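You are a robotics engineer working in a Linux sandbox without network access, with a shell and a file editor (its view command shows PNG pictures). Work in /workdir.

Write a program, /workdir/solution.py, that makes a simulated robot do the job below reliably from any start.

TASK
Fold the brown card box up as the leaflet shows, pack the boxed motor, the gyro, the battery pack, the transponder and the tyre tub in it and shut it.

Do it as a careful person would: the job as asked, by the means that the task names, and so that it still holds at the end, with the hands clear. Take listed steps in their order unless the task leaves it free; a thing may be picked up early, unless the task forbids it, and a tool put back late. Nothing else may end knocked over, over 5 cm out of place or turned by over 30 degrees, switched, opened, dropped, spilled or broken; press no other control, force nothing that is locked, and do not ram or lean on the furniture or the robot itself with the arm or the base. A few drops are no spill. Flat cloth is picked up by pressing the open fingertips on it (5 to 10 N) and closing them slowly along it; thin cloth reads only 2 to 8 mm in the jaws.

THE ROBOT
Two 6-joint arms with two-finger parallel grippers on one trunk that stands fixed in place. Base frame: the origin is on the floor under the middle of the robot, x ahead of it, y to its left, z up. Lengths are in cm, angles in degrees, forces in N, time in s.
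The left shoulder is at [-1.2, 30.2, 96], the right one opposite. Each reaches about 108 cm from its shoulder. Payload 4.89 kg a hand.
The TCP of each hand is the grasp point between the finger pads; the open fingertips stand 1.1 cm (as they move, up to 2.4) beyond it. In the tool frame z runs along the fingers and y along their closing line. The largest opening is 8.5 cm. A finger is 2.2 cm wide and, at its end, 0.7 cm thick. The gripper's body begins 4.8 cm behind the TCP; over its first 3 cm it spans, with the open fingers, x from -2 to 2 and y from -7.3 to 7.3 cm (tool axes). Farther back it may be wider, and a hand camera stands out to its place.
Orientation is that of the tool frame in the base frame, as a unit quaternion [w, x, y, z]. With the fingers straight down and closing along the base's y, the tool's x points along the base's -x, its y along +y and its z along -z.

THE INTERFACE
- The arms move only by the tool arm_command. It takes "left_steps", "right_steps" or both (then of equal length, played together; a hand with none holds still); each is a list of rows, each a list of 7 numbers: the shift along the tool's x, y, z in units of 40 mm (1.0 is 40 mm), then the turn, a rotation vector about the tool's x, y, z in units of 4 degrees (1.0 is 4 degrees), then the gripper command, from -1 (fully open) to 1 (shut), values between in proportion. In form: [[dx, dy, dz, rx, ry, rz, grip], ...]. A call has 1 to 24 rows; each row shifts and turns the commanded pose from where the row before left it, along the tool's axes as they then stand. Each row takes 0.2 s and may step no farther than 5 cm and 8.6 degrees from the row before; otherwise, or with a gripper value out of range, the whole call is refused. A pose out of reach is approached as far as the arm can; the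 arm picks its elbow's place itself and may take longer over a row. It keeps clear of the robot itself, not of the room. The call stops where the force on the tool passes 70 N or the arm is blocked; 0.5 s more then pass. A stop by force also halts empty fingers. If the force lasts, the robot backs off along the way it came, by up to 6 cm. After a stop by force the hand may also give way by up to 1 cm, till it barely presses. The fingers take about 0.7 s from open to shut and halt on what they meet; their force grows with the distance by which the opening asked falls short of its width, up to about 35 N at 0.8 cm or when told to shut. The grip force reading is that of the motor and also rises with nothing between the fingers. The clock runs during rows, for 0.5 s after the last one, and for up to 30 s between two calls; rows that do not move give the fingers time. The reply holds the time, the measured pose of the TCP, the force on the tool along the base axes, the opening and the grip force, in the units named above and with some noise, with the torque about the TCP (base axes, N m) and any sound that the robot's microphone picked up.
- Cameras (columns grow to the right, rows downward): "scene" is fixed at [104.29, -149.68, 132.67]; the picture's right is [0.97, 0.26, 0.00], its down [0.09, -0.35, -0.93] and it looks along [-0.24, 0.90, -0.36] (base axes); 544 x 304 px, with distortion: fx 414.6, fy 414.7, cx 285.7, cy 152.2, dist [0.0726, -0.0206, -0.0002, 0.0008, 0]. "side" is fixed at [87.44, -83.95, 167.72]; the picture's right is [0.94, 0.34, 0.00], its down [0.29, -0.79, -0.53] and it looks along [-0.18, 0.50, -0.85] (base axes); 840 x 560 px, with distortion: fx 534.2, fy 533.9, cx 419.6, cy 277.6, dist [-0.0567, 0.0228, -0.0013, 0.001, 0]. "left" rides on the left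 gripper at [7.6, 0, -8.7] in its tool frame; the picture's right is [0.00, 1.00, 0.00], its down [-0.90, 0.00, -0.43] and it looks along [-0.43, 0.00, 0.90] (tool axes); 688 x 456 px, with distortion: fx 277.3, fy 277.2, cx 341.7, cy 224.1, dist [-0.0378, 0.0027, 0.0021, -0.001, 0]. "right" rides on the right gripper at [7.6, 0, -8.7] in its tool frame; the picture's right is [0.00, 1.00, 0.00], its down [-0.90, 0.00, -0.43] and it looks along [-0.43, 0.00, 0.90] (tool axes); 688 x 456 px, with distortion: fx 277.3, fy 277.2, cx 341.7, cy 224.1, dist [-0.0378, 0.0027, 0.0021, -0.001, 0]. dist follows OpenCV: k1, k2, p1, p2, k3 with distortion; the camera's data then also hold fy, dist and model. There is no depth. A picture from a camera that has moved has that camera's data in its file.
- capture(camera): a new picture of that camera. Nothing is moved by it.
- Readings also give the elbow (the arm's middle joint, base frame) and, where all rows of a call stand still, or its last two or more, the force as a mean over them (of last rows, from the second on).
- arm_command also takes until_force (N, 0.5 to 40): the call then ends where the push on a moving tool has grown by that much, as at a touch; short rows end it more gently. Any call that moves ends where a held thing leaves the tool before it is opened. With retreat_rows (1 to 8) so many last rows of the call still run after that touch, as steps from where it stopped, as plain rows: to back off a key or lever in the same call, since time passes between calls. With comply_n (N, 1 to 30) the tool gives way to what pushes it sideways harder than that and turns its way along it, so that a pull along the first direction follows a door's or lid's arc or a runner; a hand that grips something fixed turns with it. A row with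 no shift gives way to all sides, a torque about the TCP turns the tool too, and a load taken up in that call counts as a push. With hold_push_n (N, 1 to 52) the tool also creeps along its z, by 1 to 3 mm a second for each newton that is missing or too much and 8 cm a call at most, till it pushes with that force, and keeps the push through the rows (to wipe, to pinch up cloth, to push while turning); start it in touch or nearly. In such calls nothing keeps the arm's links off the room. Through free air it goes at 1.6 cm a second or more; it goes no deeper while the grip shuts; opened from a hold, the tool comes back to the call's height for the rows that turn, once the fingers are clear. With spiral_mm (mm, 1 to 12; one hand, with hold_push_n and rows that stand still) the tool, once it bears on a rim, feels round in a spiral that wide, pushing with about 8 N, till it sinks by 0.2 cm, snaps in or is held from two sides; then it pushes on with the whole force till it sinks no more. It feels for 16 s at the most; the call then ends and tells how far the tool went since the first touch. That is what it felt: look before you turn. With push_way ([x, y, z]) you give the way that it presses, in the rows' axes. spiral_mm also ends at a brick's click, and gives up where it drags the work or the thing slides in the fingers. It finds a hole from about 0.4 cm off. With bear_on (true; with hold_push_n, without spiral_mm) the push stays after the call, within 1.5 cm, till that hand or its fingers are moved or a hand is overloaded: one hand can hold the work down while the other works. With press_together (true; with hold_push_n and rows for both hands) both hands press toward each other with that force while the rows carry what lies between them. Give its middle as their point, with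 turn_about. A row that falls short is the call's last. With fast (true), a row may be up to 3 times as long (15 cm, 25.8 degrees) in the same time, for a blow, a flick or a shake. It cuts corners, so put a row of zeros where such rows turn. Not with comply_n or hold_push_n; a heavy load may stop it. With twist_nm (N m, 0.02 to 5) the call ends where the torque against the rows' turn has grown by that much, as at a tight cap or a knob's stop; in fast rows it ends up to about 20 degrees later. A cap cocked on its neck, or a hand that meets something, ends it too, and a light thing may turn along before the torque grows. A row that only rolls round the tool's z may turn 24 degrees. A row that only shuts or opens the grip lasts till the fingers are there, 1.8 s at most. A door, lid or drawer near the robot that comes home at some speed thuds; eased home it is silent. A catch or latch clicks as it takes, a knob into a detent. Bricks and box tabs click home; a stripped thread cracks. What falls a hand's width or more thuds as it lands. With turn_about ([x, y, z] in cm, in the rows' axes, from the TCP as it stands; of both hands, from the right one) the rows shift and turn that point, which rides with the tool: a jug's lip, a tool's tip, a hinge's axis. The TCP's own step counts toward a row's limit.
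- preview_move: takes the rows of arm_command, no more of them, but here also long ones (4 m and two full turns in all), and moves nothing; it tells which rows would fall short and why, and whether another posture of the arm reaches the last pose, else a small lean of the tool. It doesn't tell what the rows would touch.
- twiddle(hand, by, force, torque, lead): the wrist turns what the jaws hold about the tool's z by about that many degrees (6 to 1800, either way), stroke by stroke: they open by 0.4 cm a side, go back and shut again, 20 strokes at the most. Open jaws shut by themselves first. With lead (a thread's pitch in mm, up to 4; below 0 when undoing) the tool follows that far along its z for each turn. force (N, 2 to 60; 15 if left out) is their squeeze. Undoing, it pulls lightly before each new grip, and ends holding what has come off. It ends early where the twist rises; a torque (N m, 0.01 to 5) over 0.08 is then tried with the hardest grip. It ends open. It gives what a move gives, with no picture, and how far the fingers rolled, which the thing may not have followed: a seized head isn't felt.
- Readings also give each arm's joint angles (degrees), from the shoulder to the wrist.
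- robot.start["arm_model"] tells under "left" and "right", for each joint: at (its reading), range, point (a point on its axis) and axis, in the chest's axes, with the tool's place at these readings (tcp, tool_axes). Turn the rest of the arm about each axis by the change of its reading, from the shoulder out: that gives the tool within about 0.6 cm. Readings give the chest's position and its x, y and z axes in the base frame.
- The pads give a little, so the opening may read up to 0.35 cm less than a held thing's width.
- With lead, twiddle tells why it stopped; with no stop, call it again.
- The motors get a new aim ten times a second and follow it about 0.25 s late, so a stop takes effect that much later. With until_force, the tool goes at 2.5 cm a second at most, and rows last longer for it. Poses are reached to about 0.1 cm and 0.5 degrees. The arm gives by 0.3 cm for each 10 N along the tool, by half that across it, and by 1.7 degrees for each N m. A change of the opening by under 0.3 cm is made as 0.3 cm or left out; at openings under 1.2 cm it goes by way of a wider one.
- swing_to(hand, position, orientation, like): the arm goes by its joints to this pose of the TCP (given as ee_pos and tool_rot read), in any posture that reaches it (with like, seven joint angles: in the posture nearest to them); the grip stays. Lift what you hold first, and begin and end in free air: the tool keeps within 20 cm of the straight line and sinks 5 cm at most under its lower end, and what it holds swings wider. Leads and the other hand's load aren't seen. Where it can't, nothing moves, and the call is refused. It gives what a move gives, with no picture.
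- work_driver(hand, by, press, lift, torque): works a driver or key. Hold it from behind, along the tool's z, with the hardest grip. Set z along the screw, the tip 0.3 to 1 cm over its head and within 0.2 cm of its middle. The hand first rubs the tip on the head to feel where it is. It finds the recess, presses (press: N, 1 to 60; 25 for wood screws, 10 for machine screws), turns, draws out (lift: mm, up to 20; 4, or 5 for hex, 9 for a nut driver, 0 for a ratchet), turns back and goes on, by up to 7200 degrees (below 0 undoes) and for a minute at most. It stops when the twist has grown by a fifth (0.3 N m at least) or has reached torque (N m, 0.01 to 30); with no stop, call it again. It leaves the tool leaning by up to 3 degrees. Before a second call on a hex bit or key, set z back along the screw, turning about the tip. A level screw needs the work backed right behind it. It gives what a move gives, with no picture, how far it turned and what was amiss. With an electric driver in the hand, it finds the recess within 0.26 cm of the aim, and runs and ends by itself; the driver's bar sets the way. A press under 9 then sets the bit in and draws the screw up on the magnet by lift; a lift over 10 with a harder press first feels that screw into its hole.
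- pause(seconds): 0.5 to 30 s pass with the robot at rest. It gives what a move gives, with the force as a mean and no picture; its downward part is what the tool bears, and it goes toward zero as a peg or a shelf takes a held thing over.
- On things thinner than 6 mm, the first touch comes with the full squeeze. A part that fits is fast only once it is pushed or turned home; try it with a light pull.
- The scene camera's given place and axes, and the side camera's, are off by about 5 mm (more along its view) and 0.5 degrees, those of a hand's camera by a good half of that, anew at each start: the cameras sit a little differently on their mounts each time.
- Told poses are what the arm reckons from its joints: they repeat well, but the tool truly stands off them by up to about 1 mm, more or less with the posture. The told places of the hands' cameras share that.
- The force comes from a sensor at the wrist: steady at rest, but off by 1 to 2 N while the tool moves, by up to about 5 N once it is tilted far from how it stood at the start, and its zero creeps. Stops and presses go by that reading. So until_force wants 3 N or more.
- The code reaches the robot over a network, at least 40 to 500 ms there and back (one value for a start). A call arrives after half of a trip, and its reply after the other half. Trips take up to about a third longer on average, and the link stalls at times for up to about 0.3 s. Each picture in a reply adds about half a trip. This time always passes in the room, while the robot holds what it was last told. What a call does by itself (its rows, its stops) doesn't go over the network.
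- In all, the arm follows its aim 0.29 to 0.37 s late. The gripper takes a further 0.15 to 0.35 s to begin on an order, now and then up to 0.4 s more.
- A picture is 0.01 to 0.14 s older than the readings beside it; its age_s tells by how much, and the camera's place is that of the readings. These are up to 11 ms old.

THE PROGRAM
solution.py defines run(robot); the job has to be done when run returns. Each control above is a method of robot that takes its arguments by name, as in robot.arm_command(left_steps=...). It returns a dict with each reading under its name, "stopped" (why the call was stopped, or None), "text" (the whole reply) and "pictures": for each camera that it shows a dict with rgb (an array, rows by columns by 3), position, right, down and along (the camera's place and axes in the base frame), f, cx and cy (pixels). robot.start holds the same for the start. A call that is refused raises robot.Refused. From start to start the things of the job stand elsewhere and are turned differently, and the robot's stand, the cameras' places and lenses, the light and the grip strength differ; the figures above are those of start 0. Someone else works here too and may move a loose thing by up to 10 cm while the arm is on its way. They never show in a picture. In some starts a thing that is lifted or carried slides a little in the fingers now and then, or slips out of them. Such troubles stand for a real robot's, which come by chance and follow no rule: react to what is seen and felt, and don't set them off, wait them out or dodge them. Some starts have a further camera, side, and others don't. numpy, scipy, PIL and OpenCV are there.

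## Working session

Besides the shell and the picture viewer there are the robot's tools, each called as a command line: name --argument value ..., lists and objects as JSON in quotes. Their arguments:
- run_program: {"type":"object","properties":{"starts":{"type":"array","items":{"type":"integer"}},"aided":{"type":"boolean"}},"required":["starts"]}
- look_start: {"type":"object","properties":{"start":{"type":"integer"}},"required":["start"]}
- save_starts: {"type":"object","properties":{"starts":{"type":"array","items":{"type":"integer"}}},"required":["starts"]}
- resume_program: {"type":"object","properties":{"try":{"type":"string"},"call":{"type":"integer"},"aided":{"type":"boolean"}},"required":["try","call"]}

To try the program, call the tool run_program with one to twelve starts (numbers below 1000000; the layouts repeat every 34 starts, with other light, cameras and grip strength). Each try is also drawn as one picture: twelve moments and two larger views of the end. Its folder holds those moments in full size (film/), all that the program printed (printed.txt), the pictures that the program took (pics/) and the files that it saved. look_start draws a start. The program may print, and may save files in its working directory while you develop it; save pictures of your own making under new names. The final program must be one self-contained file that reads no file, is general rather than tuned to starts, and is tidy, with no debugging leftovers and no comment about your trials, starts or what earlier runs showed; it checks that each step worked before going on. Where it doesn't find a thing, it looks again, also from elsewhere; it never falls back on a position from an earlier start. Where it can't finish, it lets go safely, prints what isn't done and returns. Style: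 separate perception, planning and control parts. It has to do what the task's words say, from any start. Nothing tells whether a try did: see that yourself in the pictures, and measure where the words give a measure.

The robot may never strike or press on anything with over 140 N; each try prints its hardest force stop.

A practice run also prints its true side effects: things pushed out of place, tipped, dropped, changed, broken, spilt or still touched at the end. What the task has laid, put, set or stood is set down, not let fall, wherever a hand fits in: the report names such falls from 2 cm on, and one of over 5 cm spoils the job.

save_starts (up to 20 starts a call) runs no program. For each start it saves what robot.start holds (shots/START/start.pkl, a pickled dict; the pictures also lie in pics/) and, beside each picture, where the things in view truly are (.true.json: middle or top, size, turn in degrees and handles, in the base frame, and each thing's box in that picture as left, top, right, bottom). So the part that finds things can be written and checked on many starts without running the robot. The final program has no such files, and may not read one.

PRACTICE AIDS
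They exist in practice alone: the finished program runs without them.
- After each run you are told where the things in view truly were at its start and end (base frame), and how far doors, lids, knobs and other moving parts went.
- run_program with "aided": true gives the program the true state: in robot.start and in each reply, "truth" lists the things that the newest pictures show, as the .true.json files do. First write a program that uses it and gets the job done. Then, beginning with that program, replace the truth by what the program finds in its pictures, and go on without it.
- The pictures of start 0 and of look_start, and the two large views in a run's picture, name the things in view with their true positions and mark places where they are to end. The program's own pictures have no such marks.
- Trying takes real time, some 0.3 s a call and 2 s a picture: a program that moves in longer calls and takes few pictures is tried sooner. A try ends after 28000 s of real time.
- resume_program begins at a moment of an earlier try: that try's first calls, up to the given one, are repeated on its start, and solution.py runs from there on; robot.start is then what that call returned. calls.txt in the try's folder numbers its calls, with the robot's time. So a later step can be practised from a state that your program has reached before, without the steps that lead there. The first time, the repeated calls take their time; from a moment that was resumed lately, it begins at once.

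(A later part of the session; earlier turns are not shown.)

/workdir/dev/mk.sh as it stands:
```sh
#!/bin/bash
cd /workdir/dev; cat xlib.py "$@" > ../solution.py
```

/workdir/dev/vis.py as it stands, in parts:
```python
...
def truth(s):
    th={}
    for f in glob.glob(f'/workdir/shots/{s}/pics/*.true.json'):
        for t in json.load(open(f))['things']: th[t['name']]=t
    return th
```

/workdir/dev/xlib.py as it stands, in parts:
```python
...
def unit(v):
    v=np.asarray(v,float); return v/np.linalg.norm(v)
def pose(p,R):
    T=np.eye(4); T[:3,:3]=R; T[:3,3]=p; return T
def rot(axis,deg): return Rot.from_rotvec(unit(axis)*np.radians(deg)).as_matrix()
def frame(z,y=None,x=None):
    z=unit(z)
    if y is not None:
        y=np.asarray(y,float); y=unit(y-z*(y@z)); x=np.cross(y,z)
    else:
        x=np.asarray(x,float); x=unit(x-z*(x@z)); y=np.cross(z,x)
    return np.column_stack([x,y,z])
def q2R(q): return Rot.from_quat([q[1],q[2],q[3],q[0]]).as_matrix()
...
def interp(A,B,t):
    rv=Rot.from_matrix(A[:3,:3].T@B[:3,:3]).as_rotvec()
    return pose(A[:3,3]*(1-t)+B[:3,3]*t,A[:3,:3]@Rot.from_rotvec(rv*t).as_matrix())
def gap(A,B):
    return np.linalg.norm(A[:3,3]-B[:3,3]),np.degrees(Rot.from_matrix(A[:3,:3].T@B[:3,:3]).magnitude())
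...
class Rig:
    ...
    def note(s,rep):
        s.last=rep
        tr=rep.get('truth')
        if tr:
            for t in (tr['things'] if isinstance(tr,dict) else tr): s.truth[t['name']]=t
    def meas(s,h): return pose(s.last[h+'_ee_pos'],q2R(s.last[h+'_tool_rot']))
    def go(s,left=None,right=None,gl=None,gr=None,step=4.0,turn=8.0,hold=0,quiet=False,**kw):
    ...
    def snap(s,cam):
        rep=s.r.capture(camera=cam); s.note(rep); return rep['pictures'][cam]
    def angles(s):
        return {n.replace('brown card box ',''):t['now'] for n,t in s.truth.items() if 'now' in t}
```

View /workdir/tmp/a.png

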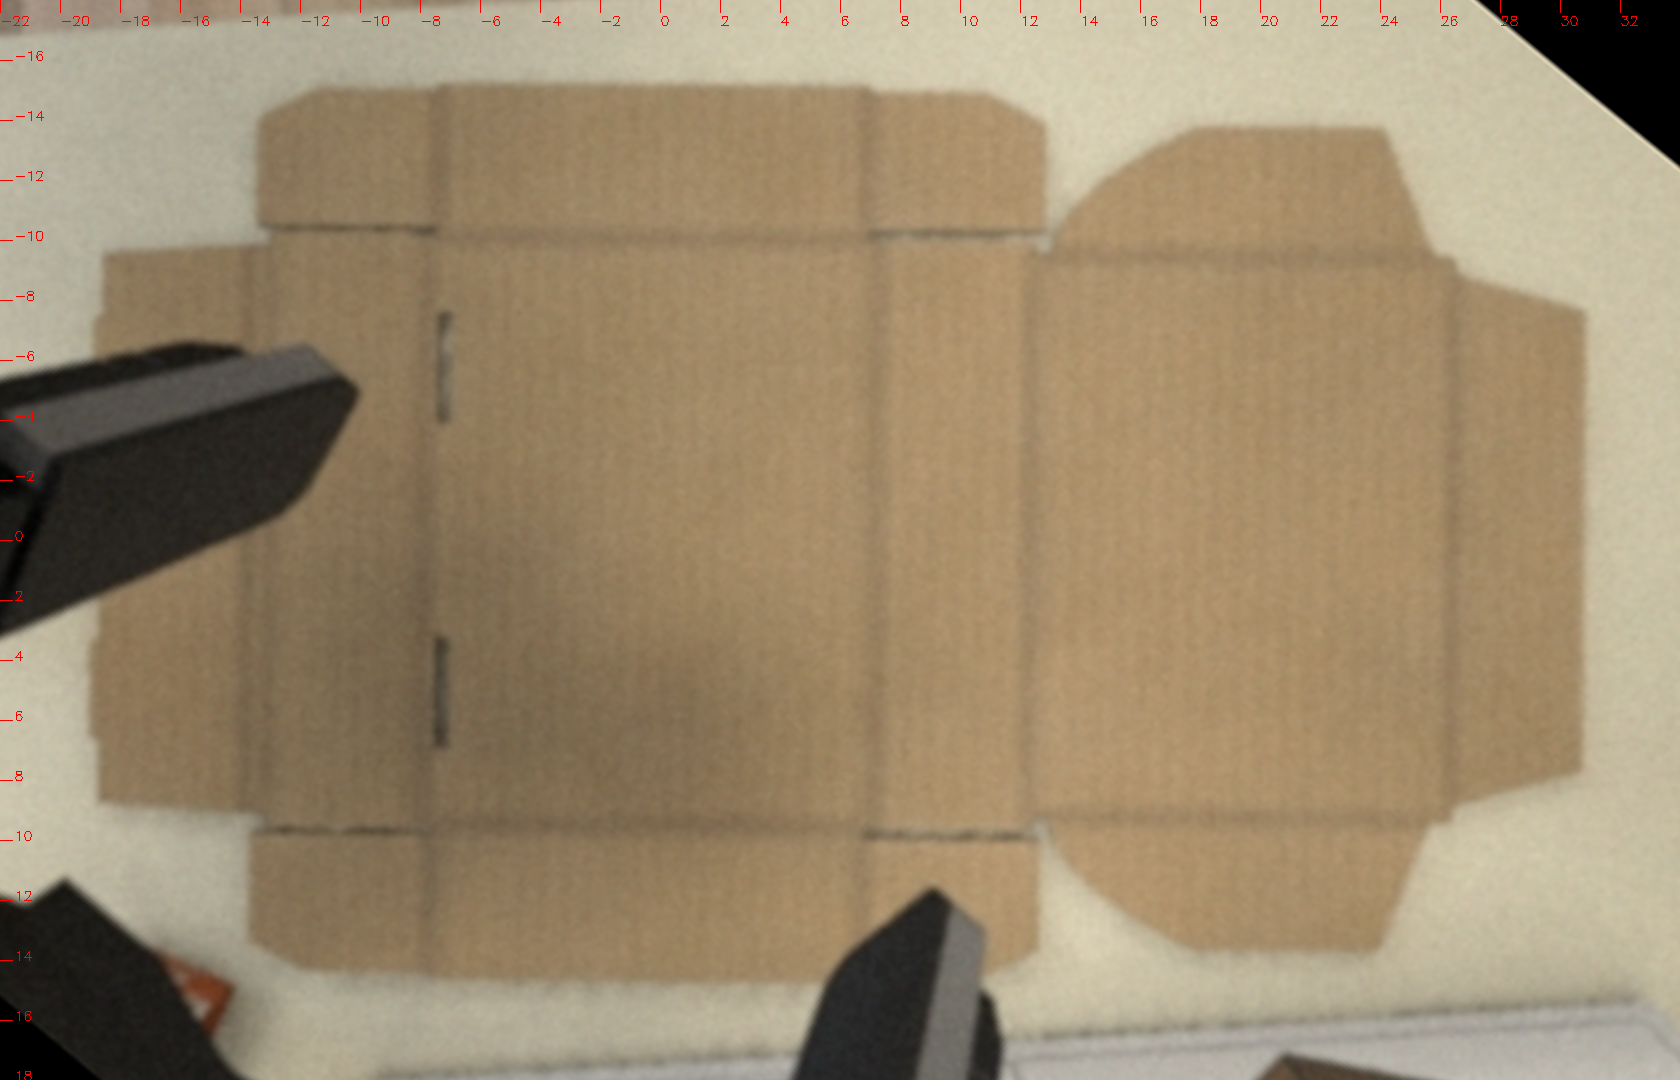

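View /workdir/tmp/b.png

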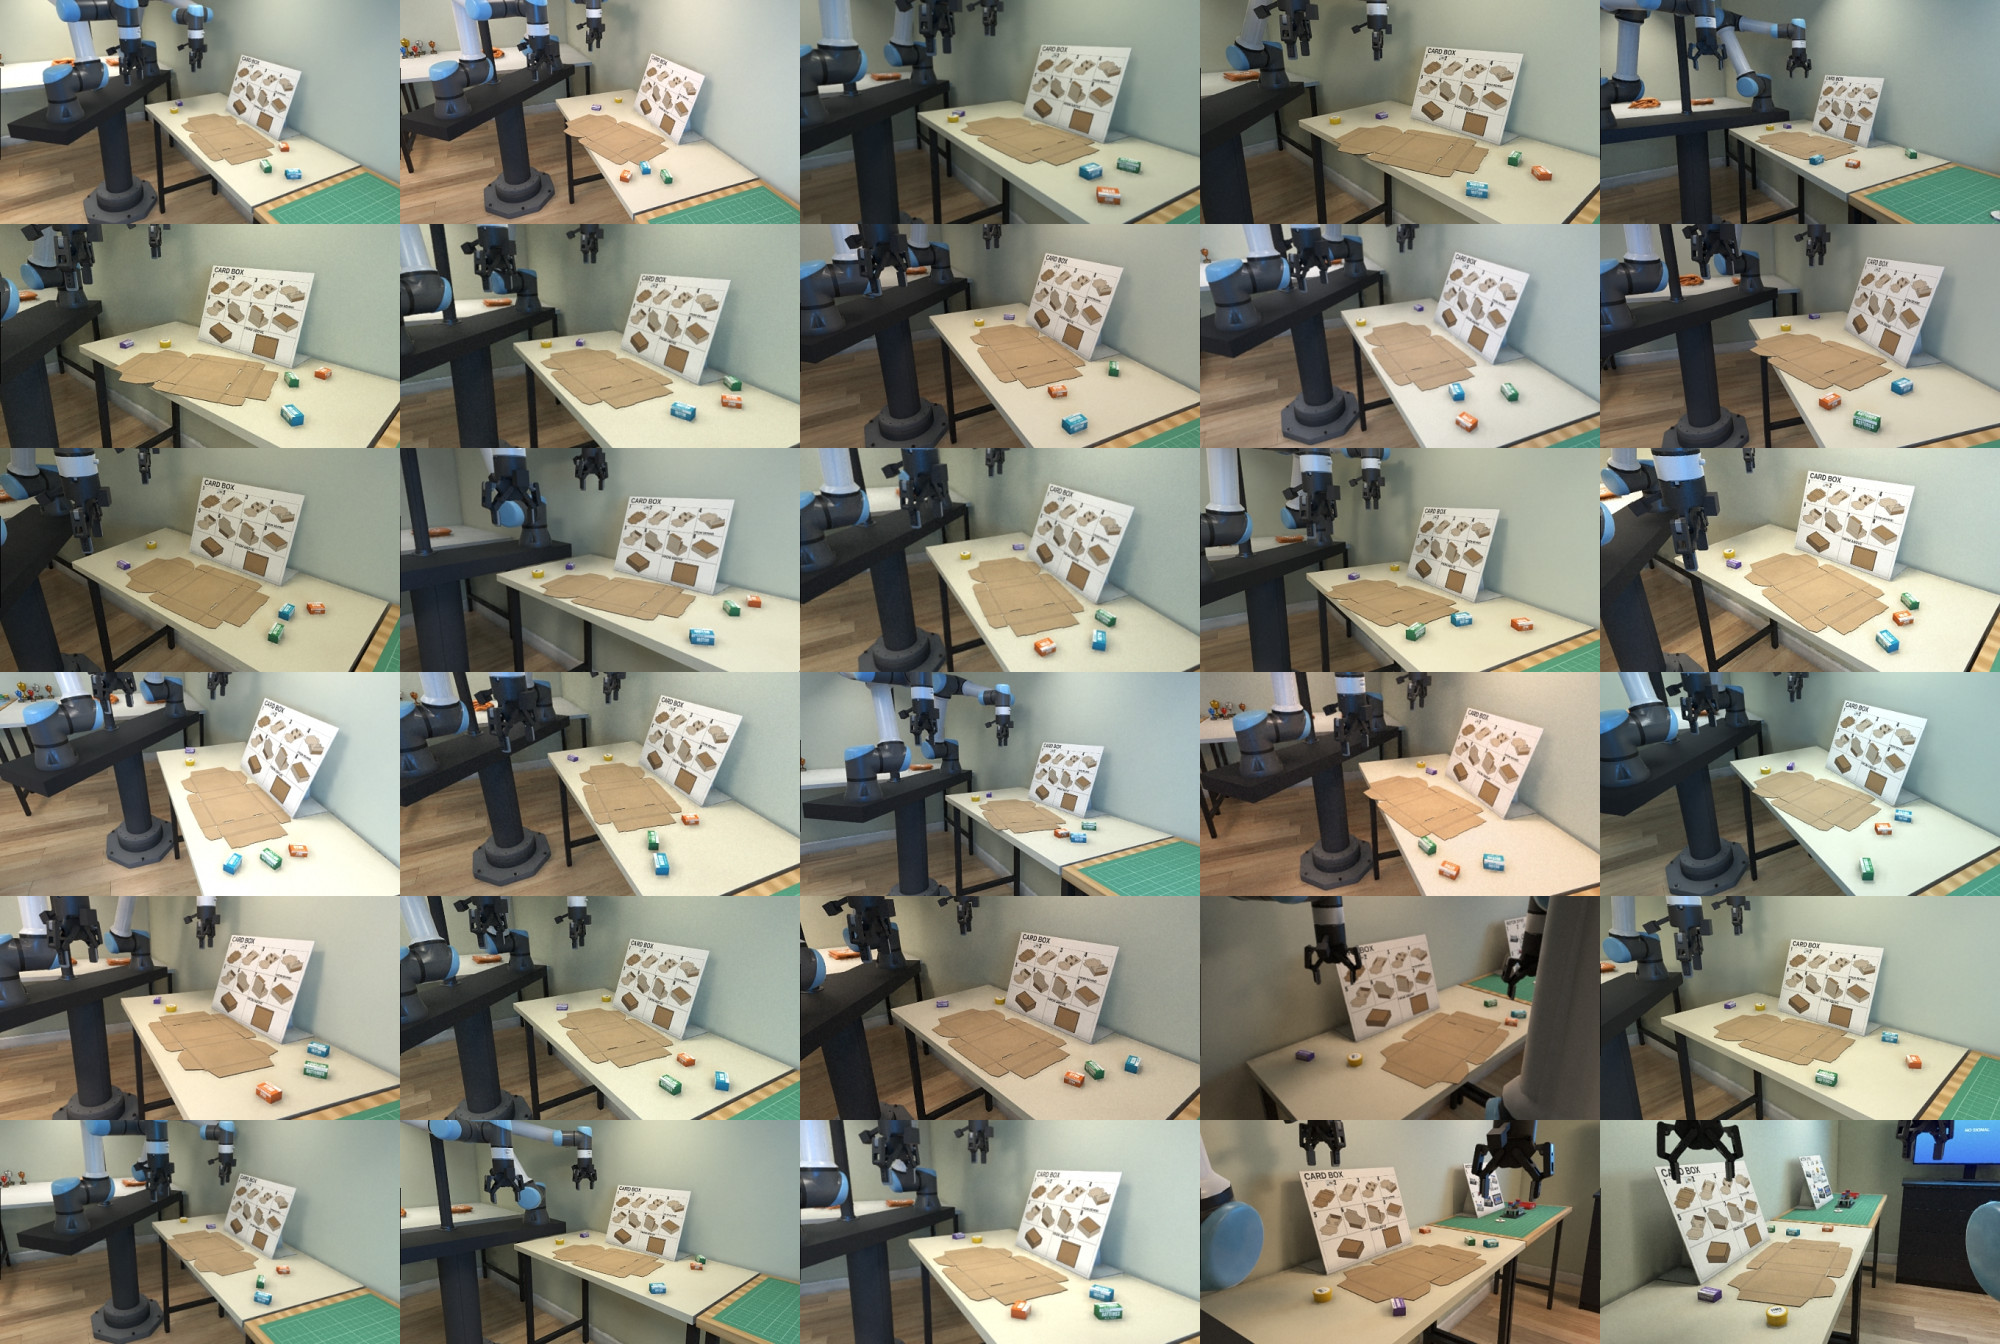

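```bash
cd /workdir/dev; cat >> xlib.py <<'E'
Z=np.array([0,0,1.])
def tip_len(w): return 1.1+np.sqrt(5.715**2-(w/2-0.54)**2)-4.35
def gcmd(w): return float(np.clip(1-2*w/8.5,-1,1))
def tp(p,z,y=None,x=None,w=0.0,off=(0,0,0)):
    R=frame(z,y=y,x=x)
    return pose(np.asarray(p,float)-R@(np.array([0,0,tip_len(w)])+np.asarray(off,float)),R)
def up(T,d): 
    T=T.copy(); T[2,3]+=d; return T
def sh(T,d):
    T=T.copy(); T[:3,3]+=d; return T
def box_frame(g):
    b=g.truth['brown card box']; c=np.array(b['centre']); c[2]=74.0
    return pose(c,rot(Z,b['yaw']))
def P(B,x,y,z): return (B@np.array([x,y,z,1.]))[:3]
E
cat > e2.py <<'E'
def run(robot):
    g=Rig(robot)
    u=unit([1,-1,0]); v=unit([1,1,0])
    for n,uu in(('transponder',25),('tyre tub',33)):
        t=g.truth[n]; c=np.array(t['centre']); a=(t['yaw']+90)%180 if n!='tyre tub' else 45
        y=rot(Z,a)@[1,0,0]
        T=tp([c[0],c[1],74.4],-Z,y=y,w=3)
        g.go(left=[up(T,10),T],gl=gcmd(7)); g.go(gl=1,hold=4)
        D=tp(u*uu+v*58+Z*74.45,-Z,y=v,w=3)
        g.go(left=[up(T,8),up(D,8),D]); g.go(gl=gcmd(6),hold=4); g.go(left=up(D,15))
    for w in(8.5,4,0):
        T=tp(u*35+v*35+Z*74,-Z,y=v,w=w)
        g.go(left=up(T,1.5),gl=gcmd(w),hold=3)
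        g.go(left=up(T,-.5),step=.15,until_force=4)
        r=robot.pause(seconds=.5); g.note(r); print('touch',w,r['left_ee_pos'],r['left_force'],r['left_width'],tip_len(w))
        print(r['text'][-300:])
        g.go(left=sh(g.cmd['left'],Z*2))
    g.go(left=up(T,20))
    B=box_frame(g)
    T=tp(P(B,0,3,.3),-Z,y=B[:3,0],w=8.5)
    g.go(right=[up(T,10),up(T,1)])
    g.go(right=up(T,-.5),step=.15,until_force=4)
    r=robot.pause(seconds=.5); g.note(r); print('touch',r['right_ee_pos'],r['right_force'])
    B2=pose(u*50+v*31+Z*74,rot(Z,45))
    T=up(T,-.15); g.go(right=T,hold=3)
    T2=B2@np.linalg.inv(B)@T
    g.go(right=interp(T,T2,.5),step=1.5); g.go(right=T2,step=1.5,hold=3); g.go(right=up(T2,10))
    g.snap('side'); print(g.truth['brown card box'],B2[:3,3])
E
./mk.sh e2.py
```

```text
(no output)
```

run_program --starts '[0]' --aided true

```text
start 0: the program ran to its end; ended at 63 s after 31 calls; force stops 0; side effects: parcel good tag was dropped, not set down; picture: runs/004_start0/film.png
truly, at the start (base frame, cm): brown card box middle [80.3, -33.7, 74.1], turned 41.0 degrees; boxed motor middle [106.7, -54.8, 75.2], turned 19.0 degrees; brown card box inside top [80.2, -33.6, 74.3], turned 41.0 degrees; gyro middle [102.7, -35.6, 75.0], turned 107.0 degrees; battery pack middle [97.3, -52.7, 75.2], turned 117.0 degrees; transponder middle [43.2, 2.0, 75.0], turned 131.0 degrees; tyre tub middle [45.0, -9.5, 75.1], turned 168.0 degrees; brown card box lid flap middle [61.7, -12.1, 74.1], turned to 0.0 degrees (shut 90.0, open 0.0); brown card box lid middle [67.6, -19.0, 74.1], turned to 0.0 degrees (shut 90.0, open 0.0); brown card box right lid wing middle [75.9, -11.5, 74.1], turned to 0.0 degrees (shut 90.0, open 0.0);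 brown card box left lid wing middle [59.0, -26.0, 74.1], turned to 0.0 degrees (shut 90.0, open 0.0); card box leaflet middle [89.8, -9.1, 88.5], turned -45.0 degrees; brown card box back wall middle [73.8, -26.1, 74.1], turned to -0.0 degrees (shut 90.0, open 0.0); brown card box left back ear middle [64.6, -34.1, 74.1], turned to 0.0 degrees (shut 90.0, open 0.0); brown card box right back ear middle [83.1, -18.2, 74.1], turned to 0.0 degrees (shut 90.0, open 0.0); brown card box left side middle [71.0, -41.7, 74.1], turned to 0.0 degrees (shut 90.0, open 0.0)
truly, at the end (base frame, cm): brown card box middle [64.4, -18.5, 74.2], turned 44.0 degrees; boxed motor middle [106.7, -54.8, 75.2], turned 19.0 degrees; brown card box inside top [64.2, -18.4, 74.3], turned 44.0 degrees; gyro middle [102.7, -35.6, 75.0], turned 107.0 degrees; battery pack middle [97.3, -52.7, 75.2], turned 117.0 degrees; transponder middle [56.2, 20.2, 75.0], turned 134.0 degrees; tyre tub middle [61.4, 10.1, 75.1], turned 166.0 degrees; brown card box back wall middle [57.5, -11.2, 74.2], turned to -0.0 degrees (shut 90.0, open 0.0); brown card box lid middle [51.0, -4.4, 74.1], turned to 0.0 degrees (shut 90.0, open 0.0); brown card box left back ear middle [48.7, -19.7, 74.2], turned to 0.3 degrees (shut 90.0, open 0.0); brown card box left lid wing middle [42.7, -11.8, 74.2], turned to 0.6 degrees (shut 90.0, open 0.0); brown card box right back ear middle [66.4, -2.9, 74.2], turned to 0.3 degrees (shut 90.0, open 0.0); brown card box right lid wing middle [58.8, 3.5, 74.2], turned to 0.4 degrees (shut 90.0, open 0.0); brown card box left side middle [55.5, -26.9, 74.2], turned to 0.4 degrees (shut 90.0, open 0.0); brown card box lid flap middle [44.8, 2.1, 74.2], turned to 0.0 degrees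 (shut 90.0, open 0.0); brown card box right side middle [73.2, -10.1, 74.2], turned to 0.4 degrees (shut 90.0, open 0.0)
truly, parts that move: brown card box lid flap turns from 90 (shut) to 0 (open) degrees: 0 at the start, 0 to 0 on the way, 0 at the end; brown card box lid turns from 90 (shut) to 0 (open) degrees: 0 at the start, 0 to 0.1 on the way, 0 at the end; brown card box right lid wing turns from 90 (shut) to 0 (open) degrees: 0 at the start, 0 to 0.4 on the way, 0.4 at the end; brown card box left lid wing turns from 90 (shut) to 0 (open) degrees: 0 at the start, 0 to 0.6 on the way, 0.6 at the end; brown card box back wall turns from 90 (shut) to 0 (open) degrees: -0 at the start, -0.1 to -0 on the way, -0 at the end; brown card box left back ear turns from 90 (shut) to 0 (open) degrees: 0 at the start, 0 to 0.4 on the way, 0.3 at the end; brown card box right back ear turns from 90 (shut) to 0 (open) degrees: 0 at the start, 0 to 0.3 on the way, 0.3 at the end; brown card box left side turns from 90 (shut) to 0 (open) degrees: 0 at the start, 0 to 0.4 on the way, 0.4 at the end
14 (left hand): the force on the tool changed by as much as was asked; the commanded pose now lies on the row's line, as far along as the tool got
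touch 4 [49.47, 0.04, 76.24] [-0.3, 0.6, 0.5] 4.03 2.275361979092411
th: 8.51
right_grasp_force: 0.1
right_joint angles: [-30.2, -12.1, 0.0, 118.1, 106.0, 89.6, -30.0]
right_elbow: [-1.4, -36.91, 137.6]
chest position: [-0.01, -0.01, 96.01]
chest axes: [[1.0, 0.0, 0.0], [0.0, 1.0, 0.0], [0.0, 0.0, 1.0]]
hardest press of base, trunk or arm so far: 51 N
stops so far: 4
t=37.7 left cmd[49.47  0.04 78.24] err[-0.03  0.01 -0.07] 0.1deg F[ 0.   0.5 -0.8] w4.03 stop=None
t=39.3 left cmd[49.5   0.   77.94] err[-0.02 -0.06  0.03] 0.2deg F[ 0.2  0.5 -0.1] w0.0 stop=None
t=42.7 left cmd[49.5   0.   75.94] err[-0.02 -0.05  0.43] 0.2deg F[0.6 0.3 0.4] w0.0 stop=stopped in row 14 (left hand): the force on the tool changed by as much as was asked; the commanded pose now lies on the row's line, as far along as the tool got
touch 0 [49.48, -0.05, 76.37] [0.1, 0.3, 0.5] 0.0 2.4394309908812506
th: 8.51
right_grasp_force: 0.0
right_joint angles: [-30.2, -12.1, 0.0, 118.1, 106.0, 89.6, -30.0]
right_elbow: [-1.4, -36.91, 137.6]
chest position: [-0.01, -0.01, 96.01]
chest axes: [[1.0, 0.0, 0.0], [0.0, 1.0, 0.0], [0.0, 0.0, 1.0]]
hardest press of base, trunk or arm so far: 51 N
stops so far: 4
t=44.7 left cmd[49.48 -0.05 78.37] err[0.04 0.01 0.  ] 0.0deg F[ 0.3  0.4 -0.6] w0.0 stop=None
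t=46.5 left cmd[49.5   0.   96.44] err[0.   0.05 0.03] 0.3deg F[ 0.   0.7 -1.1] w0.0 stop=None
t=50.0 right cmd[ 78.33 -31.44  76.4 ] err[-0.04  0.02 -0.04] 0.5deg F[ 0.5 -0.3  0.5] w8.51 stop=None
t=52.4 right cmd[ 78.33 -31.44  74.9 ] err[0.01 0.01 0.62] 0.3deg F[-0.7 -0.6  1.8] w8.51 stop=stopped in row 9 (right hand): the force on the tool changed by as much as was asked; the commanded pose now lies on the row's line, as far along as the tool got
touch [78.25, -31.48, 75.52] [0.3, 0.3, 0.4]
t=55.1 right cmd[ 78.33 -31.44  75.25] err[-0.07 -0.    0.21] 0.3deg F[-0.9  0.   6. ] w8.58 stop=None
t=58.0 right cmd[ 66.74 -21.37  75.25] err[ 0.09 -0.04  0.18] 0.7deg F[ 1.8 -2.8  7.2] w8.58 stop=None
t=61.6 right cmd[ 55.15 -11.31  75.25] err[0.1  0.01 0.16] 0.6deg F[ 2.8 -2.4  7.6] w8.58 stop=None
t=62.9 right cmd[ 55.15 -11.31  85.25] err[-0.02  0.07 -0.19] 0.6deg F[-0.1  0.3  0.1] w8.51 stop=None
{'name': 'brown card box', 'centre': [64.4, -18.5, 74.2], 'size': [19.3, 14.8, 0.3], 'yaw': 44.0, 'tilt': 0, 'foot_top_z': [74.0, 74.3]} [ 57.28 -13.44  74.  ]
```

```bash
cd /workdir; head -32 runs/004_start0/printed.txt | cut -c1-220
```

```text
t=2.8 left cmd[43.2   2.   76.78] err[-0.02  0.    0.09] 0.3deg F[-0.1  0.2  0.1] w7.04 stop=None
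t=5.1 left cmd[43.2   2.   76.78] err[-0.03  0.    0.06] 0.1deg F[0.  0.5 0. ] w2.72 stop=None
t=7.7 left cmd[58.69 23.33 76.83] err[-2.24 -3.02  7.95] 1.2deg F[ 0.1  0.9 -0.3] w2.72 stop=stopped in row 10 (left hand): the arm was blocked (forearm on something outside); the commanded pose is now the measured one
t=10.0 left cmd[56.45 20.31 84.78] err[-0.23 -0.06 -0.07] 0.6deg F[ 0.1  0.3 -0.3] w6.02 stop=None
t=11.0 left cmd[58.69 23.33 91.83] err[-2.49 -2.97 -6.85] 1.3deg F[ 0.3  1.1 -0.5] w6.02 stop=stopped in row 2 (left hand): the arm was blocked (forearm on something outside); the commanded pose is now the measured one
t=13.9 left cmd[45.   -9.5  76.78] err[-0.09  0.01  0.03] 0.5deg F[-0.3  0.5  0.2] w7.01 stop=None
t=16.2 left cmd[45.   -9.5  76.78] err[-0.09  0.04  0.04] 0.4deg F[-0.6  0.7  0.3] w4.29 stop=None
t=19.9 left cmd[64.35 17.68 76.83] err[-4.1  -5.22  7.91] 1.1deg F[0.2 0.6 0. ] w4.29 stop=stopped in row 12 (left hand): the arm was blocked (forearm on something outside); the commanded pose is now the measured one
t=22.2 left cmd[60.25 12.46 84.74] err[-0.03 -0.02 -0.01] 0.0deg F[0.1 0.5 0.1] w6.05 stop=None
t=23.3 left cmd[64.35 17.68 91.83] err[-3.52 -4.39 -5.82] 1.3deg F[0.2 0.6 0. ] w6.05 stop=stopped in row 3 (left hand): the arm was blocked; the commanded pose is now the measured one
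t=25.6 left cmd[49.5  0.  76.6] err[ 0.03  0.   -0.19] 0.3deg F[ 0.1  0.5 -0.2] w8.51 stop=None
t=28.8 left cmd[49.5  0.  74.6] err[ 0.06 -0.01  0.47] 0.2deg F[0.6 0.4 1.1] w8.51 stop=stopped in row 13 (left hand): the force on the tool changed by as much as was asked; the commanded pose now lies on the row's line,
touch 8.5 [49.55, -0.01, 75.08] [0.3, 0.8, 1.0] 8.51 1.0970823548674584
th: 8.51
right_grasp_force: 0.0
right_joint angles: [-30.2, -12.1, 0.0, 118.1, 106.0, 89.6, -30.0]
right_elbow: [-1.4, -36.91, 137.6]
chest position: [-0.01, -0.01, 96.01]
chest axes: [[1.0, 0.0, 0.0], [0.0, 1.0, 0.0], [0.0, 0.0, 1.0]]
hardest press of base, trunk or arm so far: 51 N
stops so far: 4
t=30.9 left cmd[49.56 -0.01 77.07] err[ 0.   -0.01  0.03] 0.2deg F[ 0.1  0.7 -0.7] w8.51 stop=None
t=32.4 left cmd[49.5   0.   77.78] err[-0.07  0.07 -0.02] 0.4deg F[ 0.3  0.3 -0.5] w4.03 stop=None
t=35.7 left cmd[49.5   0.   75.78] err[-0.03  0.04  0.46] 0.4deg F[-0.4  0.8  0.8] w4.03 stop=stopped in row 14 (left hand): the force on the tool changed by as much as was asked; the commanded pose now lies on the row's
touch 4 [49.47, 0.04, 76.24] [-0.3, 0.6, 0.5] 4.03 2.275361979092411
th: 8.51
right_grasp_force: 0.1
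right_joint angles: [-30.2, -12.1, 0.0, 118.1, 106.0, 89.6, -30.0]
right_elbow: [-1.4, -36.91, 137.6]
chest position: [-0.01, -0.01, 96.01]
chest axes: [[1.0, 0.0, 0.0], [0.0, 1.0, 0.0], [0.0, 0.0, 1.0]]
hardest press of base, trunk or arm so far: 51 N
```

View /workdir/runs/004_start0/film.png

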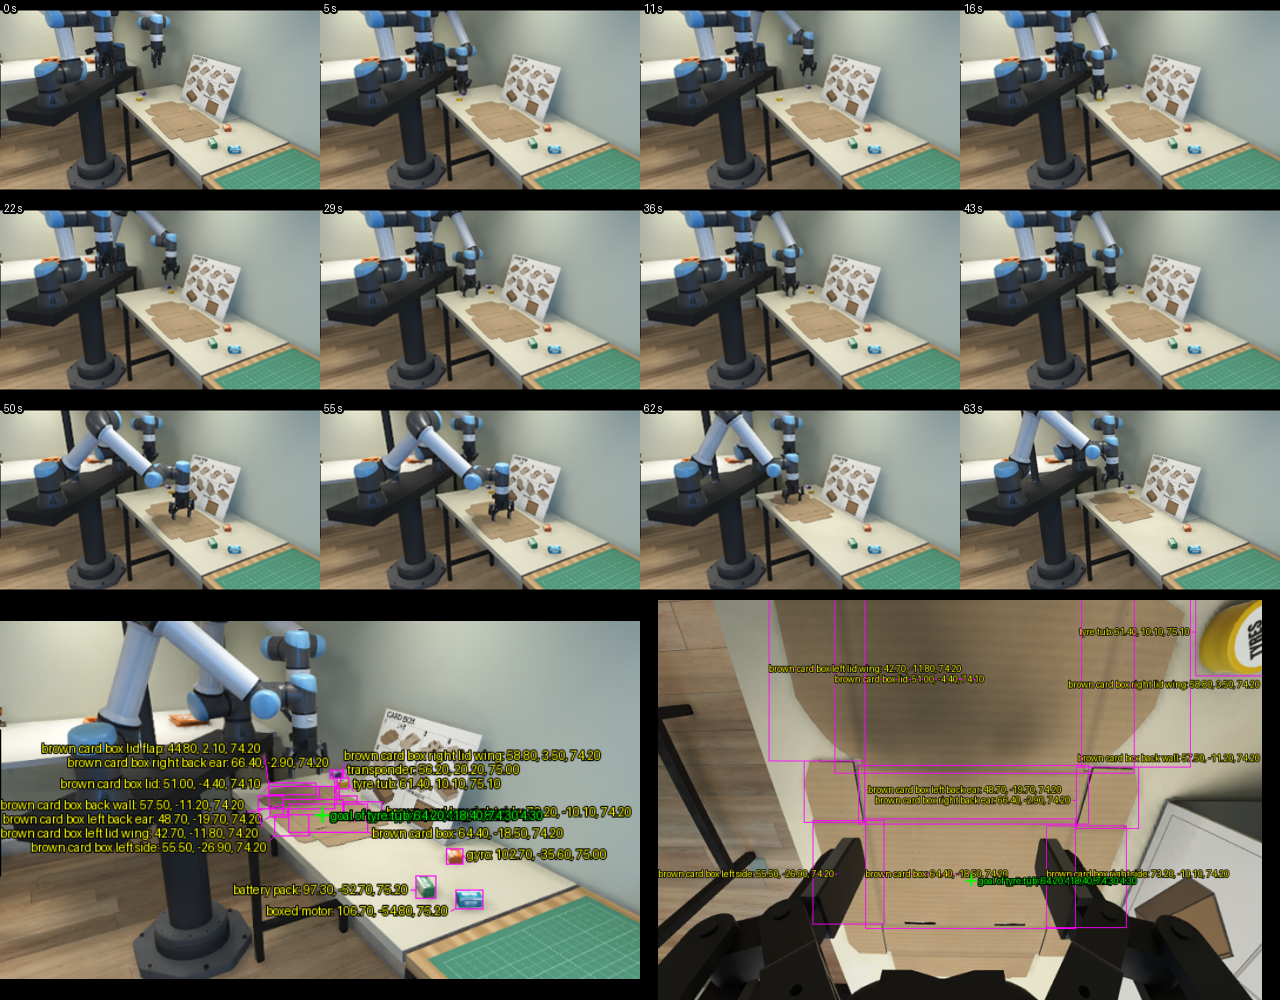

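```bash
cd /workdir/dev; cat >> xlib.py <<'E'
SIDE={'left':-1.0,'right':1.0}
LIM=np.array([[-170,170],[-95,112],[2,164],[-66,273],[-170,170],[-175,175.]])
def fk(h,q):
    s=SIDE[h]; q=np.radians(q); a=s*q[0]
    e=np.array([np.cos(a),np.sin(a),0]); n=np.array([-e[1],e[0],0]); m=s*n
    S=np.array([6,-42*s,96.]); d=lambda t:e*np.sin(t)+Z*np.cos(t)
    E=S+42.5*d(q[1]); W1=E+39.2*d(q[1]+q[2]); t=q[1]+q[2]-q[3]+np.pi/2
    W2=W1+13.35*m; W3=W2+10*d(t); z=d(t+np.pi/2)*np.sin(q[4])+m*np.cos(q[4])
    x0=-d(t); R0=np.column_stack([x0,np.cross(z,x0),z])
    R=R0@rot(Z,np.degrees(q[5])*s)
    return dict(S=S,E=E,W1=W1,W2=W2,W3=W3,m=m,T=pose(W3+24.21*z,R))
def ik(h,T,flip=False):
    s=SIDE[h]; S=np.array([6,-42*s,96.]); z=T[:3,2]; W3=T[:3,3]-24.21*z; r=W3-S
    rho=np.hypot(r[0],r[1])
    if rho<14: return None
    a=np.arctan2(r[1],r[0])-s*np.arcsin(13.35/rho)
    e=np.array([np.cos(a),np.sin(a),0]); m=s*np.array([-e[1],e[0],0])
    q5=np.arccos(np.clip(z@m,-1,1))*(-1 if flip else 1); k=np.sign(np.sin(q5))
    t=np.arctan2(k*(z@e),k*(z@Z))-np.pi/2
    d=e*np.sin(t)+Z*np.cos(t); w=r-10*d; x,y=w@e,w[2]; L=np.hypot(x,y)
    c=(L*L-42.5**2-39.2**2)/(2*42.5*39.2)
    if abs(c)>1: return None
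    q3=np.arccos(c); q2=np.arctan2(x,y)-np.arctan2(39.2*np.sin(q3),42.5+39.2*c)
    q4=(np.degrees(q2+q3-t+np.pi/2)+76.5)%360-76.5
    x0=-d; y0=np.cross(z,x0); q6=s*np.arctan2(T[:3,0]@y0,T[:3,0]@x0)
    return np.array([np.degrees(s*a),np.degrees(q2),np.degrees(q3),q4,np.degrees(q5),np.degrees(q6)])
def q6(rep,h): q=rep[h+'_joint angles']; return np.array(q[:2]+q[3:],float)
E
cat > /tmp/t.py <<'E'
import sys; sys.path.insert(0,'/workdir/dev')
from xlib import *
for s in (0,4):
    d=pickle.load(open(f'/workdir/shots/{s}/start.pkl','rb'))
    for h in('left','right'):
        T=pose(d[h+'_ee_pos'],q2R(d[h+'_tool_rot'])); print(h,q6(d,h),ik(h,T),gap(fk(h,q6(d,h))['T'],T))
print(ik('right',pose([80.41,-30.6,96.86],q2R([-0.221,0,.975,0]))),[-1.3, 59.7, 0.0, 22.2, 56.4, 90.7, -1.1])
u=unit([1,-1,0]); v=unit([1,1,0])
for p in ([56.45,20.31,84.78],[56.2,20.36,84.98],[60.25,12.46,84.74],[60.83,13.29,86.01]):
    q=ik('left',tp(np.array(p)-Z*tip_len(0),-Z,y=v)); f=fk('left',q); print(q,{k:(round(f[k]@u,1),round(f[k]@v,1),round(f[k][2],1)) for k in('E','W1','W2')})
E
python3 /tmp/t.py | sed 's/np.float64//g'
```

```text
left [ 31.5  27.3  81.1 108.3  90.   31.5] [ 31.51  27.28  81.1  108.37  90.    31.51] ((0.054796793993557254), (0.09999999999999486))
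right [-30.2 -12.1 118.1 106.   89.6 -30. ] [-30.18 -12.14 118.06 105.99  89.43 -29.95] ((0.10333118348199151), (0.18428196589123103))
left [-37.9 -25.6 127.1 101.5  90.  -37.9] [-37.75 -25.54 127.07 101.53  90.   -37.75] ((0.08042283219367415), (5.106435122001724e-15))
right [25.5 17.4 78.8 96.3 89.9 25.5] [25.5  17.41 78.78 96.25 89.9  25.5 ] ((0.016758243323886986), (0.050782996903546825))
[-1.32 59.86 21.82 56.14 90.57 -1.19] [-1.3, 59.7, 0.0, 22.2, 56.4, 90.7, -1.1]
[  9.19  20.28 113.   133.28  90.   -35.81] {'E': ((-13.5), (42.6), (135.9)), 'W1': ((9.6), (59.3), (109.0)), 'W2': ((17.4), (48.4), (109.0))}
[  9.18  19.8  113.32 133.12  90.   -35.82] {'E': ((-13.8), (42.4), (136.0)), 'W1': ((9.4), (59.1), (109.2)), 'W2': ((17.2), (48.3), (109.2))}
[ 16.09  27.81 101.14 128.95  90.   -28.91] {'E': ((-8.1), (43.5), (133.6)), 'W1': ((18.6), (58.3), (109.0)), 'W2': ((25.0), (46.6), (109.0))}
[ 15.18  26.87 100.32 127.19  90.   -29.82] {'E': ((-8.8), (43.5), (133.9)), 'W1': ((18.3), (59.0), (110.2)), 'W2': ((24.9), (47.4), (110.2))}
```

```bash
cd /workdir/dev; cat > e3.py <<'E'
def ang(g,*names,cam='side'):
    g.snap(cam); a=g.angles(); b=g.truth['brown card box']
    print('   >>',{n:a.get(n) for n in names},b['centre'],b['yaw'],b['tilt'])
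def run(robot):
    g=Rig(robot); g.snap('side')
    B=pose([64.4,-18.5,74],rot(Z,44.3)); X,Y=B[:3,0],B[:3,1]
    g.go(right=tp(P(B,-20,-6,12),-Z,y=X),gr=1)
    H=tp(P(B,0,0,.3),-Z-Y*.5,y=X)
    g.go(left=[up(H,10),up(H,.5)],gl=1); g.go(left=up(H,-.35),step=.3,hold=3)
    zd=-Z+Y*.0
    F=lambda x,z: tp(P(B,x-.7,0,z),zd,y=X)
    g.go(right=[F(-15.6,3),F(-15.6,0.0)],hold=2)
    g.go(right=F(-14.2,0.0),step=.1,until_force=3)
    x0=(np.linalg.inv(B)@g.meas('right'))[0,3]+.7; print('edge at',x0)
    for th in (10,20,30,45,60,90):
        t=np.radians(th); g.go(right=F(x0+5.15*(1-np.cos(t))+.15,min(5.15*np.sin(t),3.6)),step=.3,hold=3); ang(g,'left side')
    g.go(right=F(-16,3.6),step=1); ang(g,'left side')
    for th in (110,130):
        t=np.radians(th); g.go(right=F(-9.8-3.6/np.tan(t),3.6),step=.6,hold=3); ang(g,'left side')
        g.go(right=F(-16,3.6),step=1); ang(g,'left side')
    g.note(robot.pause(seconds=20)); ang(g,'left side')
E
./mk.sh e3.py
```

```text
(no output)
```

resume_program --try "004_start0" --call 31 --aided true

```text
start 0: the program ran to its end; ended at 127 s after 30 calls; force stops 0; side effects: parcel is still touched; parcel good tag was dropped, not set down; picture: runs/005_start0/film.png
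truly, at the start (base frame, cm): brown card box middle [80.3, -33.7, 74.1], turned 41.0 degrees; boxed motor middle [106.7, -54.8, 75.2], turned 19.0 degrees; brown card box inside top [80.2, -33.6, 74.3], turned 41.0 degrees; gyro middle [102.7, -35.6, 75.0], turned 107.0 degrees; battery pack middle [97.3, -52.7, 75.2], turned 117.0 degrees; transponder middle [43.2, 2.0, 75.0], turned 131.0 degrees; tyre tub middle [45.0, -9.5, 75.1], turned 168.0 degrees; brown card box lid flap middle [61.7, -12.1, 74.1], turned to 0.0 degrees (shut 90.0, open 0.0); brown card box lid middle [67.6, -19.0, 74.1], turned to 0.0 degrees (shut 90.0, open 0.0); brown card box right lid wing middle [75.9, -11.5, 74.1], turned to 0.0 degrees (shut 90.0, open 0.0); brown card box left lid wing middle [59.0, -26.0, 74.1], turned to 0.0 degrees (shut 90.0, open 0.0); card box leaflet middle [89.8, -9.1, 88.5], turned -45.0 degrees; brown card box back wall middle [73.8, -26.1, 74.1], turned to -0.0 degrees (shut 90.0, open 0.0); brown card box left back ear middle [64.6, -34.1, 74.1], turned to 0.0 degrees (shut 90.0, open 0.0); brown card box right back ear middle [83.1, -18.2, 74.1], turned to 0.0 degrees (shut 90.0, open 0.0); brown card box left side middle [71.0, -41.7, 74.1], turned to 0.0 degrees (shut 90.0, open 0.0)
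truly, at the end (base frame, cm): brown card box middle [64.4, -18.5, 74.1], turned 44.0 degrees; boxed motor middle [106.7, -54.8, 75.2], turned 19.0 degrees; brown card box inside top [64.3, -18.4, 74.3], turned 44.0 degrees; gyro middle [102.7, -35.6, 75.0], turned 107.0 degrees; battery pack middle [97.3, -52.7, 75.2], turned 117.0 degrees; transponder middle [56.2, 20.2, 75.0], turned 134.0 degrees; tyre tub middle [61.4, 10.1, 75.1], turned 166.0 degrees; brown card box left side middle [55.5, -26.9, 74.1], turned to 0.0 degrees (shut 90.0, open 0.0); brown card box back wall middle [57.5, -11.3, 74.1], turned to 0.0 degrees (shut 90.0, open 0.0); brown card box front wall middle [71.2, -25.7, 74.2], turned to 0.0 degrees (shut 90.0, open 0.0); brown card box left front ear middle [62.4, -34.1, 74.2], turned to 0.0 degrees (shut 90.0, open 0.0); brown card box left back ear middle [48.7, -19.7, 74.2], turned to 0.3 degrees (shut 90.0, open 0.0); brown card box right side middle [73.2, -10.1, 74.2], turned to 0.3 degrees (shut 90.0, open 0.0); brown card box wall top middle [73.2, -27.8, 74.2], turned to 0.0 degrees (shut 90.0, open 0.0); brown card box right back ear middle [66.4, -2.9, 74.2], turned to 0.2 degrees (shut 90.0, open 0.0); brown card box right front ear middle [80.1, -17.3, 74.2], turned to 0.1 degrees (shut 90.0, open 0.0)
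truly, parts that move: brown card box lid flap turns from 90 (shut) to 0 (open) degrees: 0 at the start, 0 to 0 on the way, 0 at the end; brown card box lid turns from 90 (shut) to 0 (open) degrees: 0 at the start, 0 to 0.1 on the way, 0 at the end; brown card box right lid wing turns from 90 (shut) to 0 (open) degrees: 0 at the start, 0 to 0.4 on the way, 0.4 at the end; brown card box left lid wing turns from 90 (shut) to 0 (open) degrees: 0 at the start, 0 to 0.6 on the way, 0.6 at the end; brown card box back wall turns from 90 (shut) to 0 (open) degrees: -0 at the start, -0.1 to -0 on the way, 0 at the end; brown card box left back ear turns from 90 (shut) to 0 (open) degrees: 0 at the start, 0 to 0.4 on the way, 0.3 at the end; brown card box right back ear turns from 90 (shut) to 0 (open) degrees: 0 at the start, 0 to 0.3 on the way, 0.2 at the end; brown card box left side turns from 90 (shut) to 0 (open) degrees: 0 at the start, 0 to 0.4 on the way, 0 at the end
t=65.4 right cmd[ 54.28 -36.76  88.44] err[ 0.12 -0.03  0.14] 0.3deg F[ 0.2 -0.1 -0.3] w0.0 stop=None
t=68.1 left cmd[ 63.64 -17.72  76.98] err[ 0.05 -0.    0.04] 0.3deg F[-0.5  1.5 -0.2] w0.0 stop=None
t=70.0 left cmd[ 63.64 -17.72  76.13] err[0.04 0.03 0.75] 0.5deg F[-1.1  3.8 11.4] w0.0 stop=None
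t=72.0 right cmd[ 52.73 -29.88  76.44] err[ 0.07 -0.06  0.17] 0.3deg F[ 0.2 -0.4  0. ] w0.0 stop=None
t=75.0 right cmd[ 53.74 -28.91  76.44] err[-0.18 -0.28  0.23] 0.3deg F[-0.6 -0.1  3. ] w0.0 stop=stopped in row 12 (right hand): the force on the tool changed by as much as was asked; the commanded pose now lies on the row's line, as far along as the tool got
edge at -14.524168634605964
t=77.0 right cmd[ 53.67 -28.97  77.33] err[-0.01 -0.08 -0.07] 0.3deg F[-0.3 -0.4 -0.5] w0.0 stop=None
   >> {'left side': -0.0} [64.4, -18.5, 74.1] 44.0 0
t=79.1 right cmd[ 53.83 -28.81  78.2 ] err[-0.01 -0.09 -0.08] 0.3deg F[-0.2  0.  -0.3] w0.0 stop=None
   >> {'left side': -0.0} [64.4, -18.5, 74.1] 44.0 0
t=81.2 right cmd[ 54.11 -28.55  79.01] err[ 0.02 -0.02 -0.07] 0.3deg F[ 0.1 -0.5 -0.4] w0.0 stop=None
   >> {'left side': 0.0} [64.4, -18.5, 74.1] 44.0 0
t=83.7 right cmd[ 54.69 -27.97  80.04] err[-0.   -0.07 -0.17] 0.3deg F[-0.3 -0.2  0. ] w0.0 stop=None
   >> {'left side': 0.0} [64.4, -18.5, 74.1] 44.0 0
t=86.0 right cmd[ 55.45 -27.23  80.04] err[-0.02 -0.   -0.11] 0.3deg F[-0.2 -0.3  0. ] w0.0 stop=None
   >> {'left side': 0.0} [64.4, -18.5, 74.1] 44.0 0
t=89.3 right cmd[ 57.3  -25.43  80.04] err[ 0.02 -0.01 -0.09] 0.3deg F[ 0.2 -0.1  0.2] w0.0 stop=None
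   >> {'left side': 0.0} [64.4, -18.5, 74.1] 44.0 0
t=91.5 right cmd[ 52.45 -30.16  80.04] err[ 0.02  0.   -0.12] 0.5deg F[0.6 0.  0.1] w0.0 stop=None
   >> {'left side': 0.0} [64.4, -18.5, 74.1] 44.0 0
t=95.6 right cmd[ 57.82 -24.92  80.04] err[ 0.06  0.03 -0.17] 0.5deg F[-0.1 -0.2  0. ] w0.0 stop=None
   >> {'left side': 0.0} [64.4, -18.5, 74.1] 44.0 0
t=98.1 right cmd[ 52.45 -30.16  80.04] err[ 0.03  0.06 -0.11] 0.5deg F[0.5 0.1 0.2] w0.0 stop=None
   >> {'left side': 0.0} [64.4, -18.5, 74.1] 44.0 0
t=102.8 right cmd[ 59.05 -23.72  80.04] err[-0.02  0.02 -0.18] 0.3deg F[-2.4 -2.9 -0.3] w0.0 stop=None
   >> {'left side': 0.0} [64.4, -18.5, 74.1] 44.0 0
t=105.7 right cmd[ 52.45 -30.16  80.04] err[ 0.11  0.09 -0.1 ] 0.5deg F[0.1 0.  0.2] w0.0 stop=None
   >> {'left side': 0.0} [64.4, -18.5, 74.1] 44.0 0
   >> {'left side': 0.0} [64.4, -18.5, 74.1] 44.0 0
```

```bash
cd /workdir; cat $(ls -d runs/* | tail -1)/printed.txt | cut -c1-170
```

```text
t=65.4 right cmd[ 54.28 -36.76  88.44] err[ 0.12 -0.03  0.14] 0.3deg F[ 0.2 -0.1 -0.3] w0.0 stop=None
t=68.1 left cmd[ 63.64 -17.72  76.98] err[ 0.05 -0.    0.04] 0.3deg F[-0.5  1.5 -0.2] w0.0 stop=None
t=70.0 left cmd[ 63.64 -17.72  76.13] err[0.04 0.03 0.75] 0.5deg F[-1.1  3.8 11.4] w0.0 stop=None
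t=72.0 right cmd[ 52.73 -29.88  76.44] err[ 0.07 -0.06  0.17] 0.3deg F[ 0.2 -0.4  0. ] w0.0 stop=None
t=75.0 right cmd[ 53.74 -28.91  76.44] err[-0.18 -0.28  0.23] 0.3deg F[-0.6 -0.1  3. ] w0.0 stop=stopped in row 12 (right hand): the force on the tool changed by as much 
edge at -14.524168634605964
t=77.0 right cmd[ 53.67 -28.97  77.33] err[-0.01 -0.08 -0.07] 0.3deg F[-0.3 -0.4 -0.5] w0.0 stop=None
   >> {'left side': -0.0} [64.4, -18.5, 74.1] 44.0 0
t=79.1 right cmd[ 53.83 -28.81  78.2 ] err[-0.01 -0.09 -0.08] 0.3deg F[-0.2  0.  -0.3] w0.0 stop=None
   >> {'left side': -0.0} [64.4, -18.5, 74.1] 44.0 0
t=81.2 right cmd[ 54.11 -28.55  79.01] err[ 0.02 -0.02 -0.07] 0.3deg F[ 0.1 -0.5 -0.4] w0.0 stop=None
   >> {'left side': 0.0} [64.4, -18.5, 74.1] 44.0 0
t=83.7 right cmd[ 54.69 -27.97  80.04] err[-0.   -0.07 -0.17] 0.3deg F[-0.3 -0.2  0. ] w0.0 stop=None
   >> {'left side': 0.0} [64.4, -18.5, 74.1] 44.0 0
t=86.0 right cmd[ 55.45 -27.23  80.04] err[-0.02 -0.   -0.11] 0.3deg F[-0.2 -0.3  0. ] w0.0 stop=None
   >> {'left side': 0.0} [64.4, -18.5, 74.1] 44.0 0
t=89.3 right cmd[ 57.3  -25.43  80.04] err[ 0.02 -0.01 -0.09] 0.3deg F[ 0.2 -0.1  0.2] w0.0 stop=None
   >> {'left side': 0.0} [64.4, -18.5, 74.1] 44.0 0
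t=91.5 right cmd[ 52.45 -30.16  80.04] err[ 0.02  0.   -0.12] 0.5deg F[0.6 0.  0.1] w0.0 stop=None
   >> {'left side': 0.0} [64.4, -18.5, 74.1] 44.0 0
t=95.6 right cmd[ 57.82 -24.92  80.04] err[ 0.06  0.03 -0.17] 0.5deg F[-0.1 -0.2  0. ] w0.0 stop=None
   >> {'left side': 0.0} [64.4, -18.5, 74.1] 44.0 0
t=98.1 right cmd[ 52.45 -30.16  80.04] err[ 0.03  0.06 -0.11] 0.5deg F[0.5 0.1 0.2] w0.0 stop=None
   >> {'left side': 0.0} [64.4, -18.5, 74.1] 44.0 0
t=102.8 right cmd[ 59.05 -23.72  80.04] err[-0.02  0.02 -0.18] 0.3deg F[-2.4 -2.9 -0.3] w0.0 stop=None
   >> {'left side': 0.0} [64.4, -18.5, 74.1] 44.0 0
t=105.7 right cmd[ 52.45 -30.16  80.04] err[ 0.11  0.09 -0.1 ] 0.5deg F[0.1 0.  0.2] w0.0 stop=None
   >> {'left side': 0.0} [64.4, -18.5, 74.1] 44.0 0
   >> {'left side': 0.0} [64.4, -18.5, 74.1] 44.0 0
```

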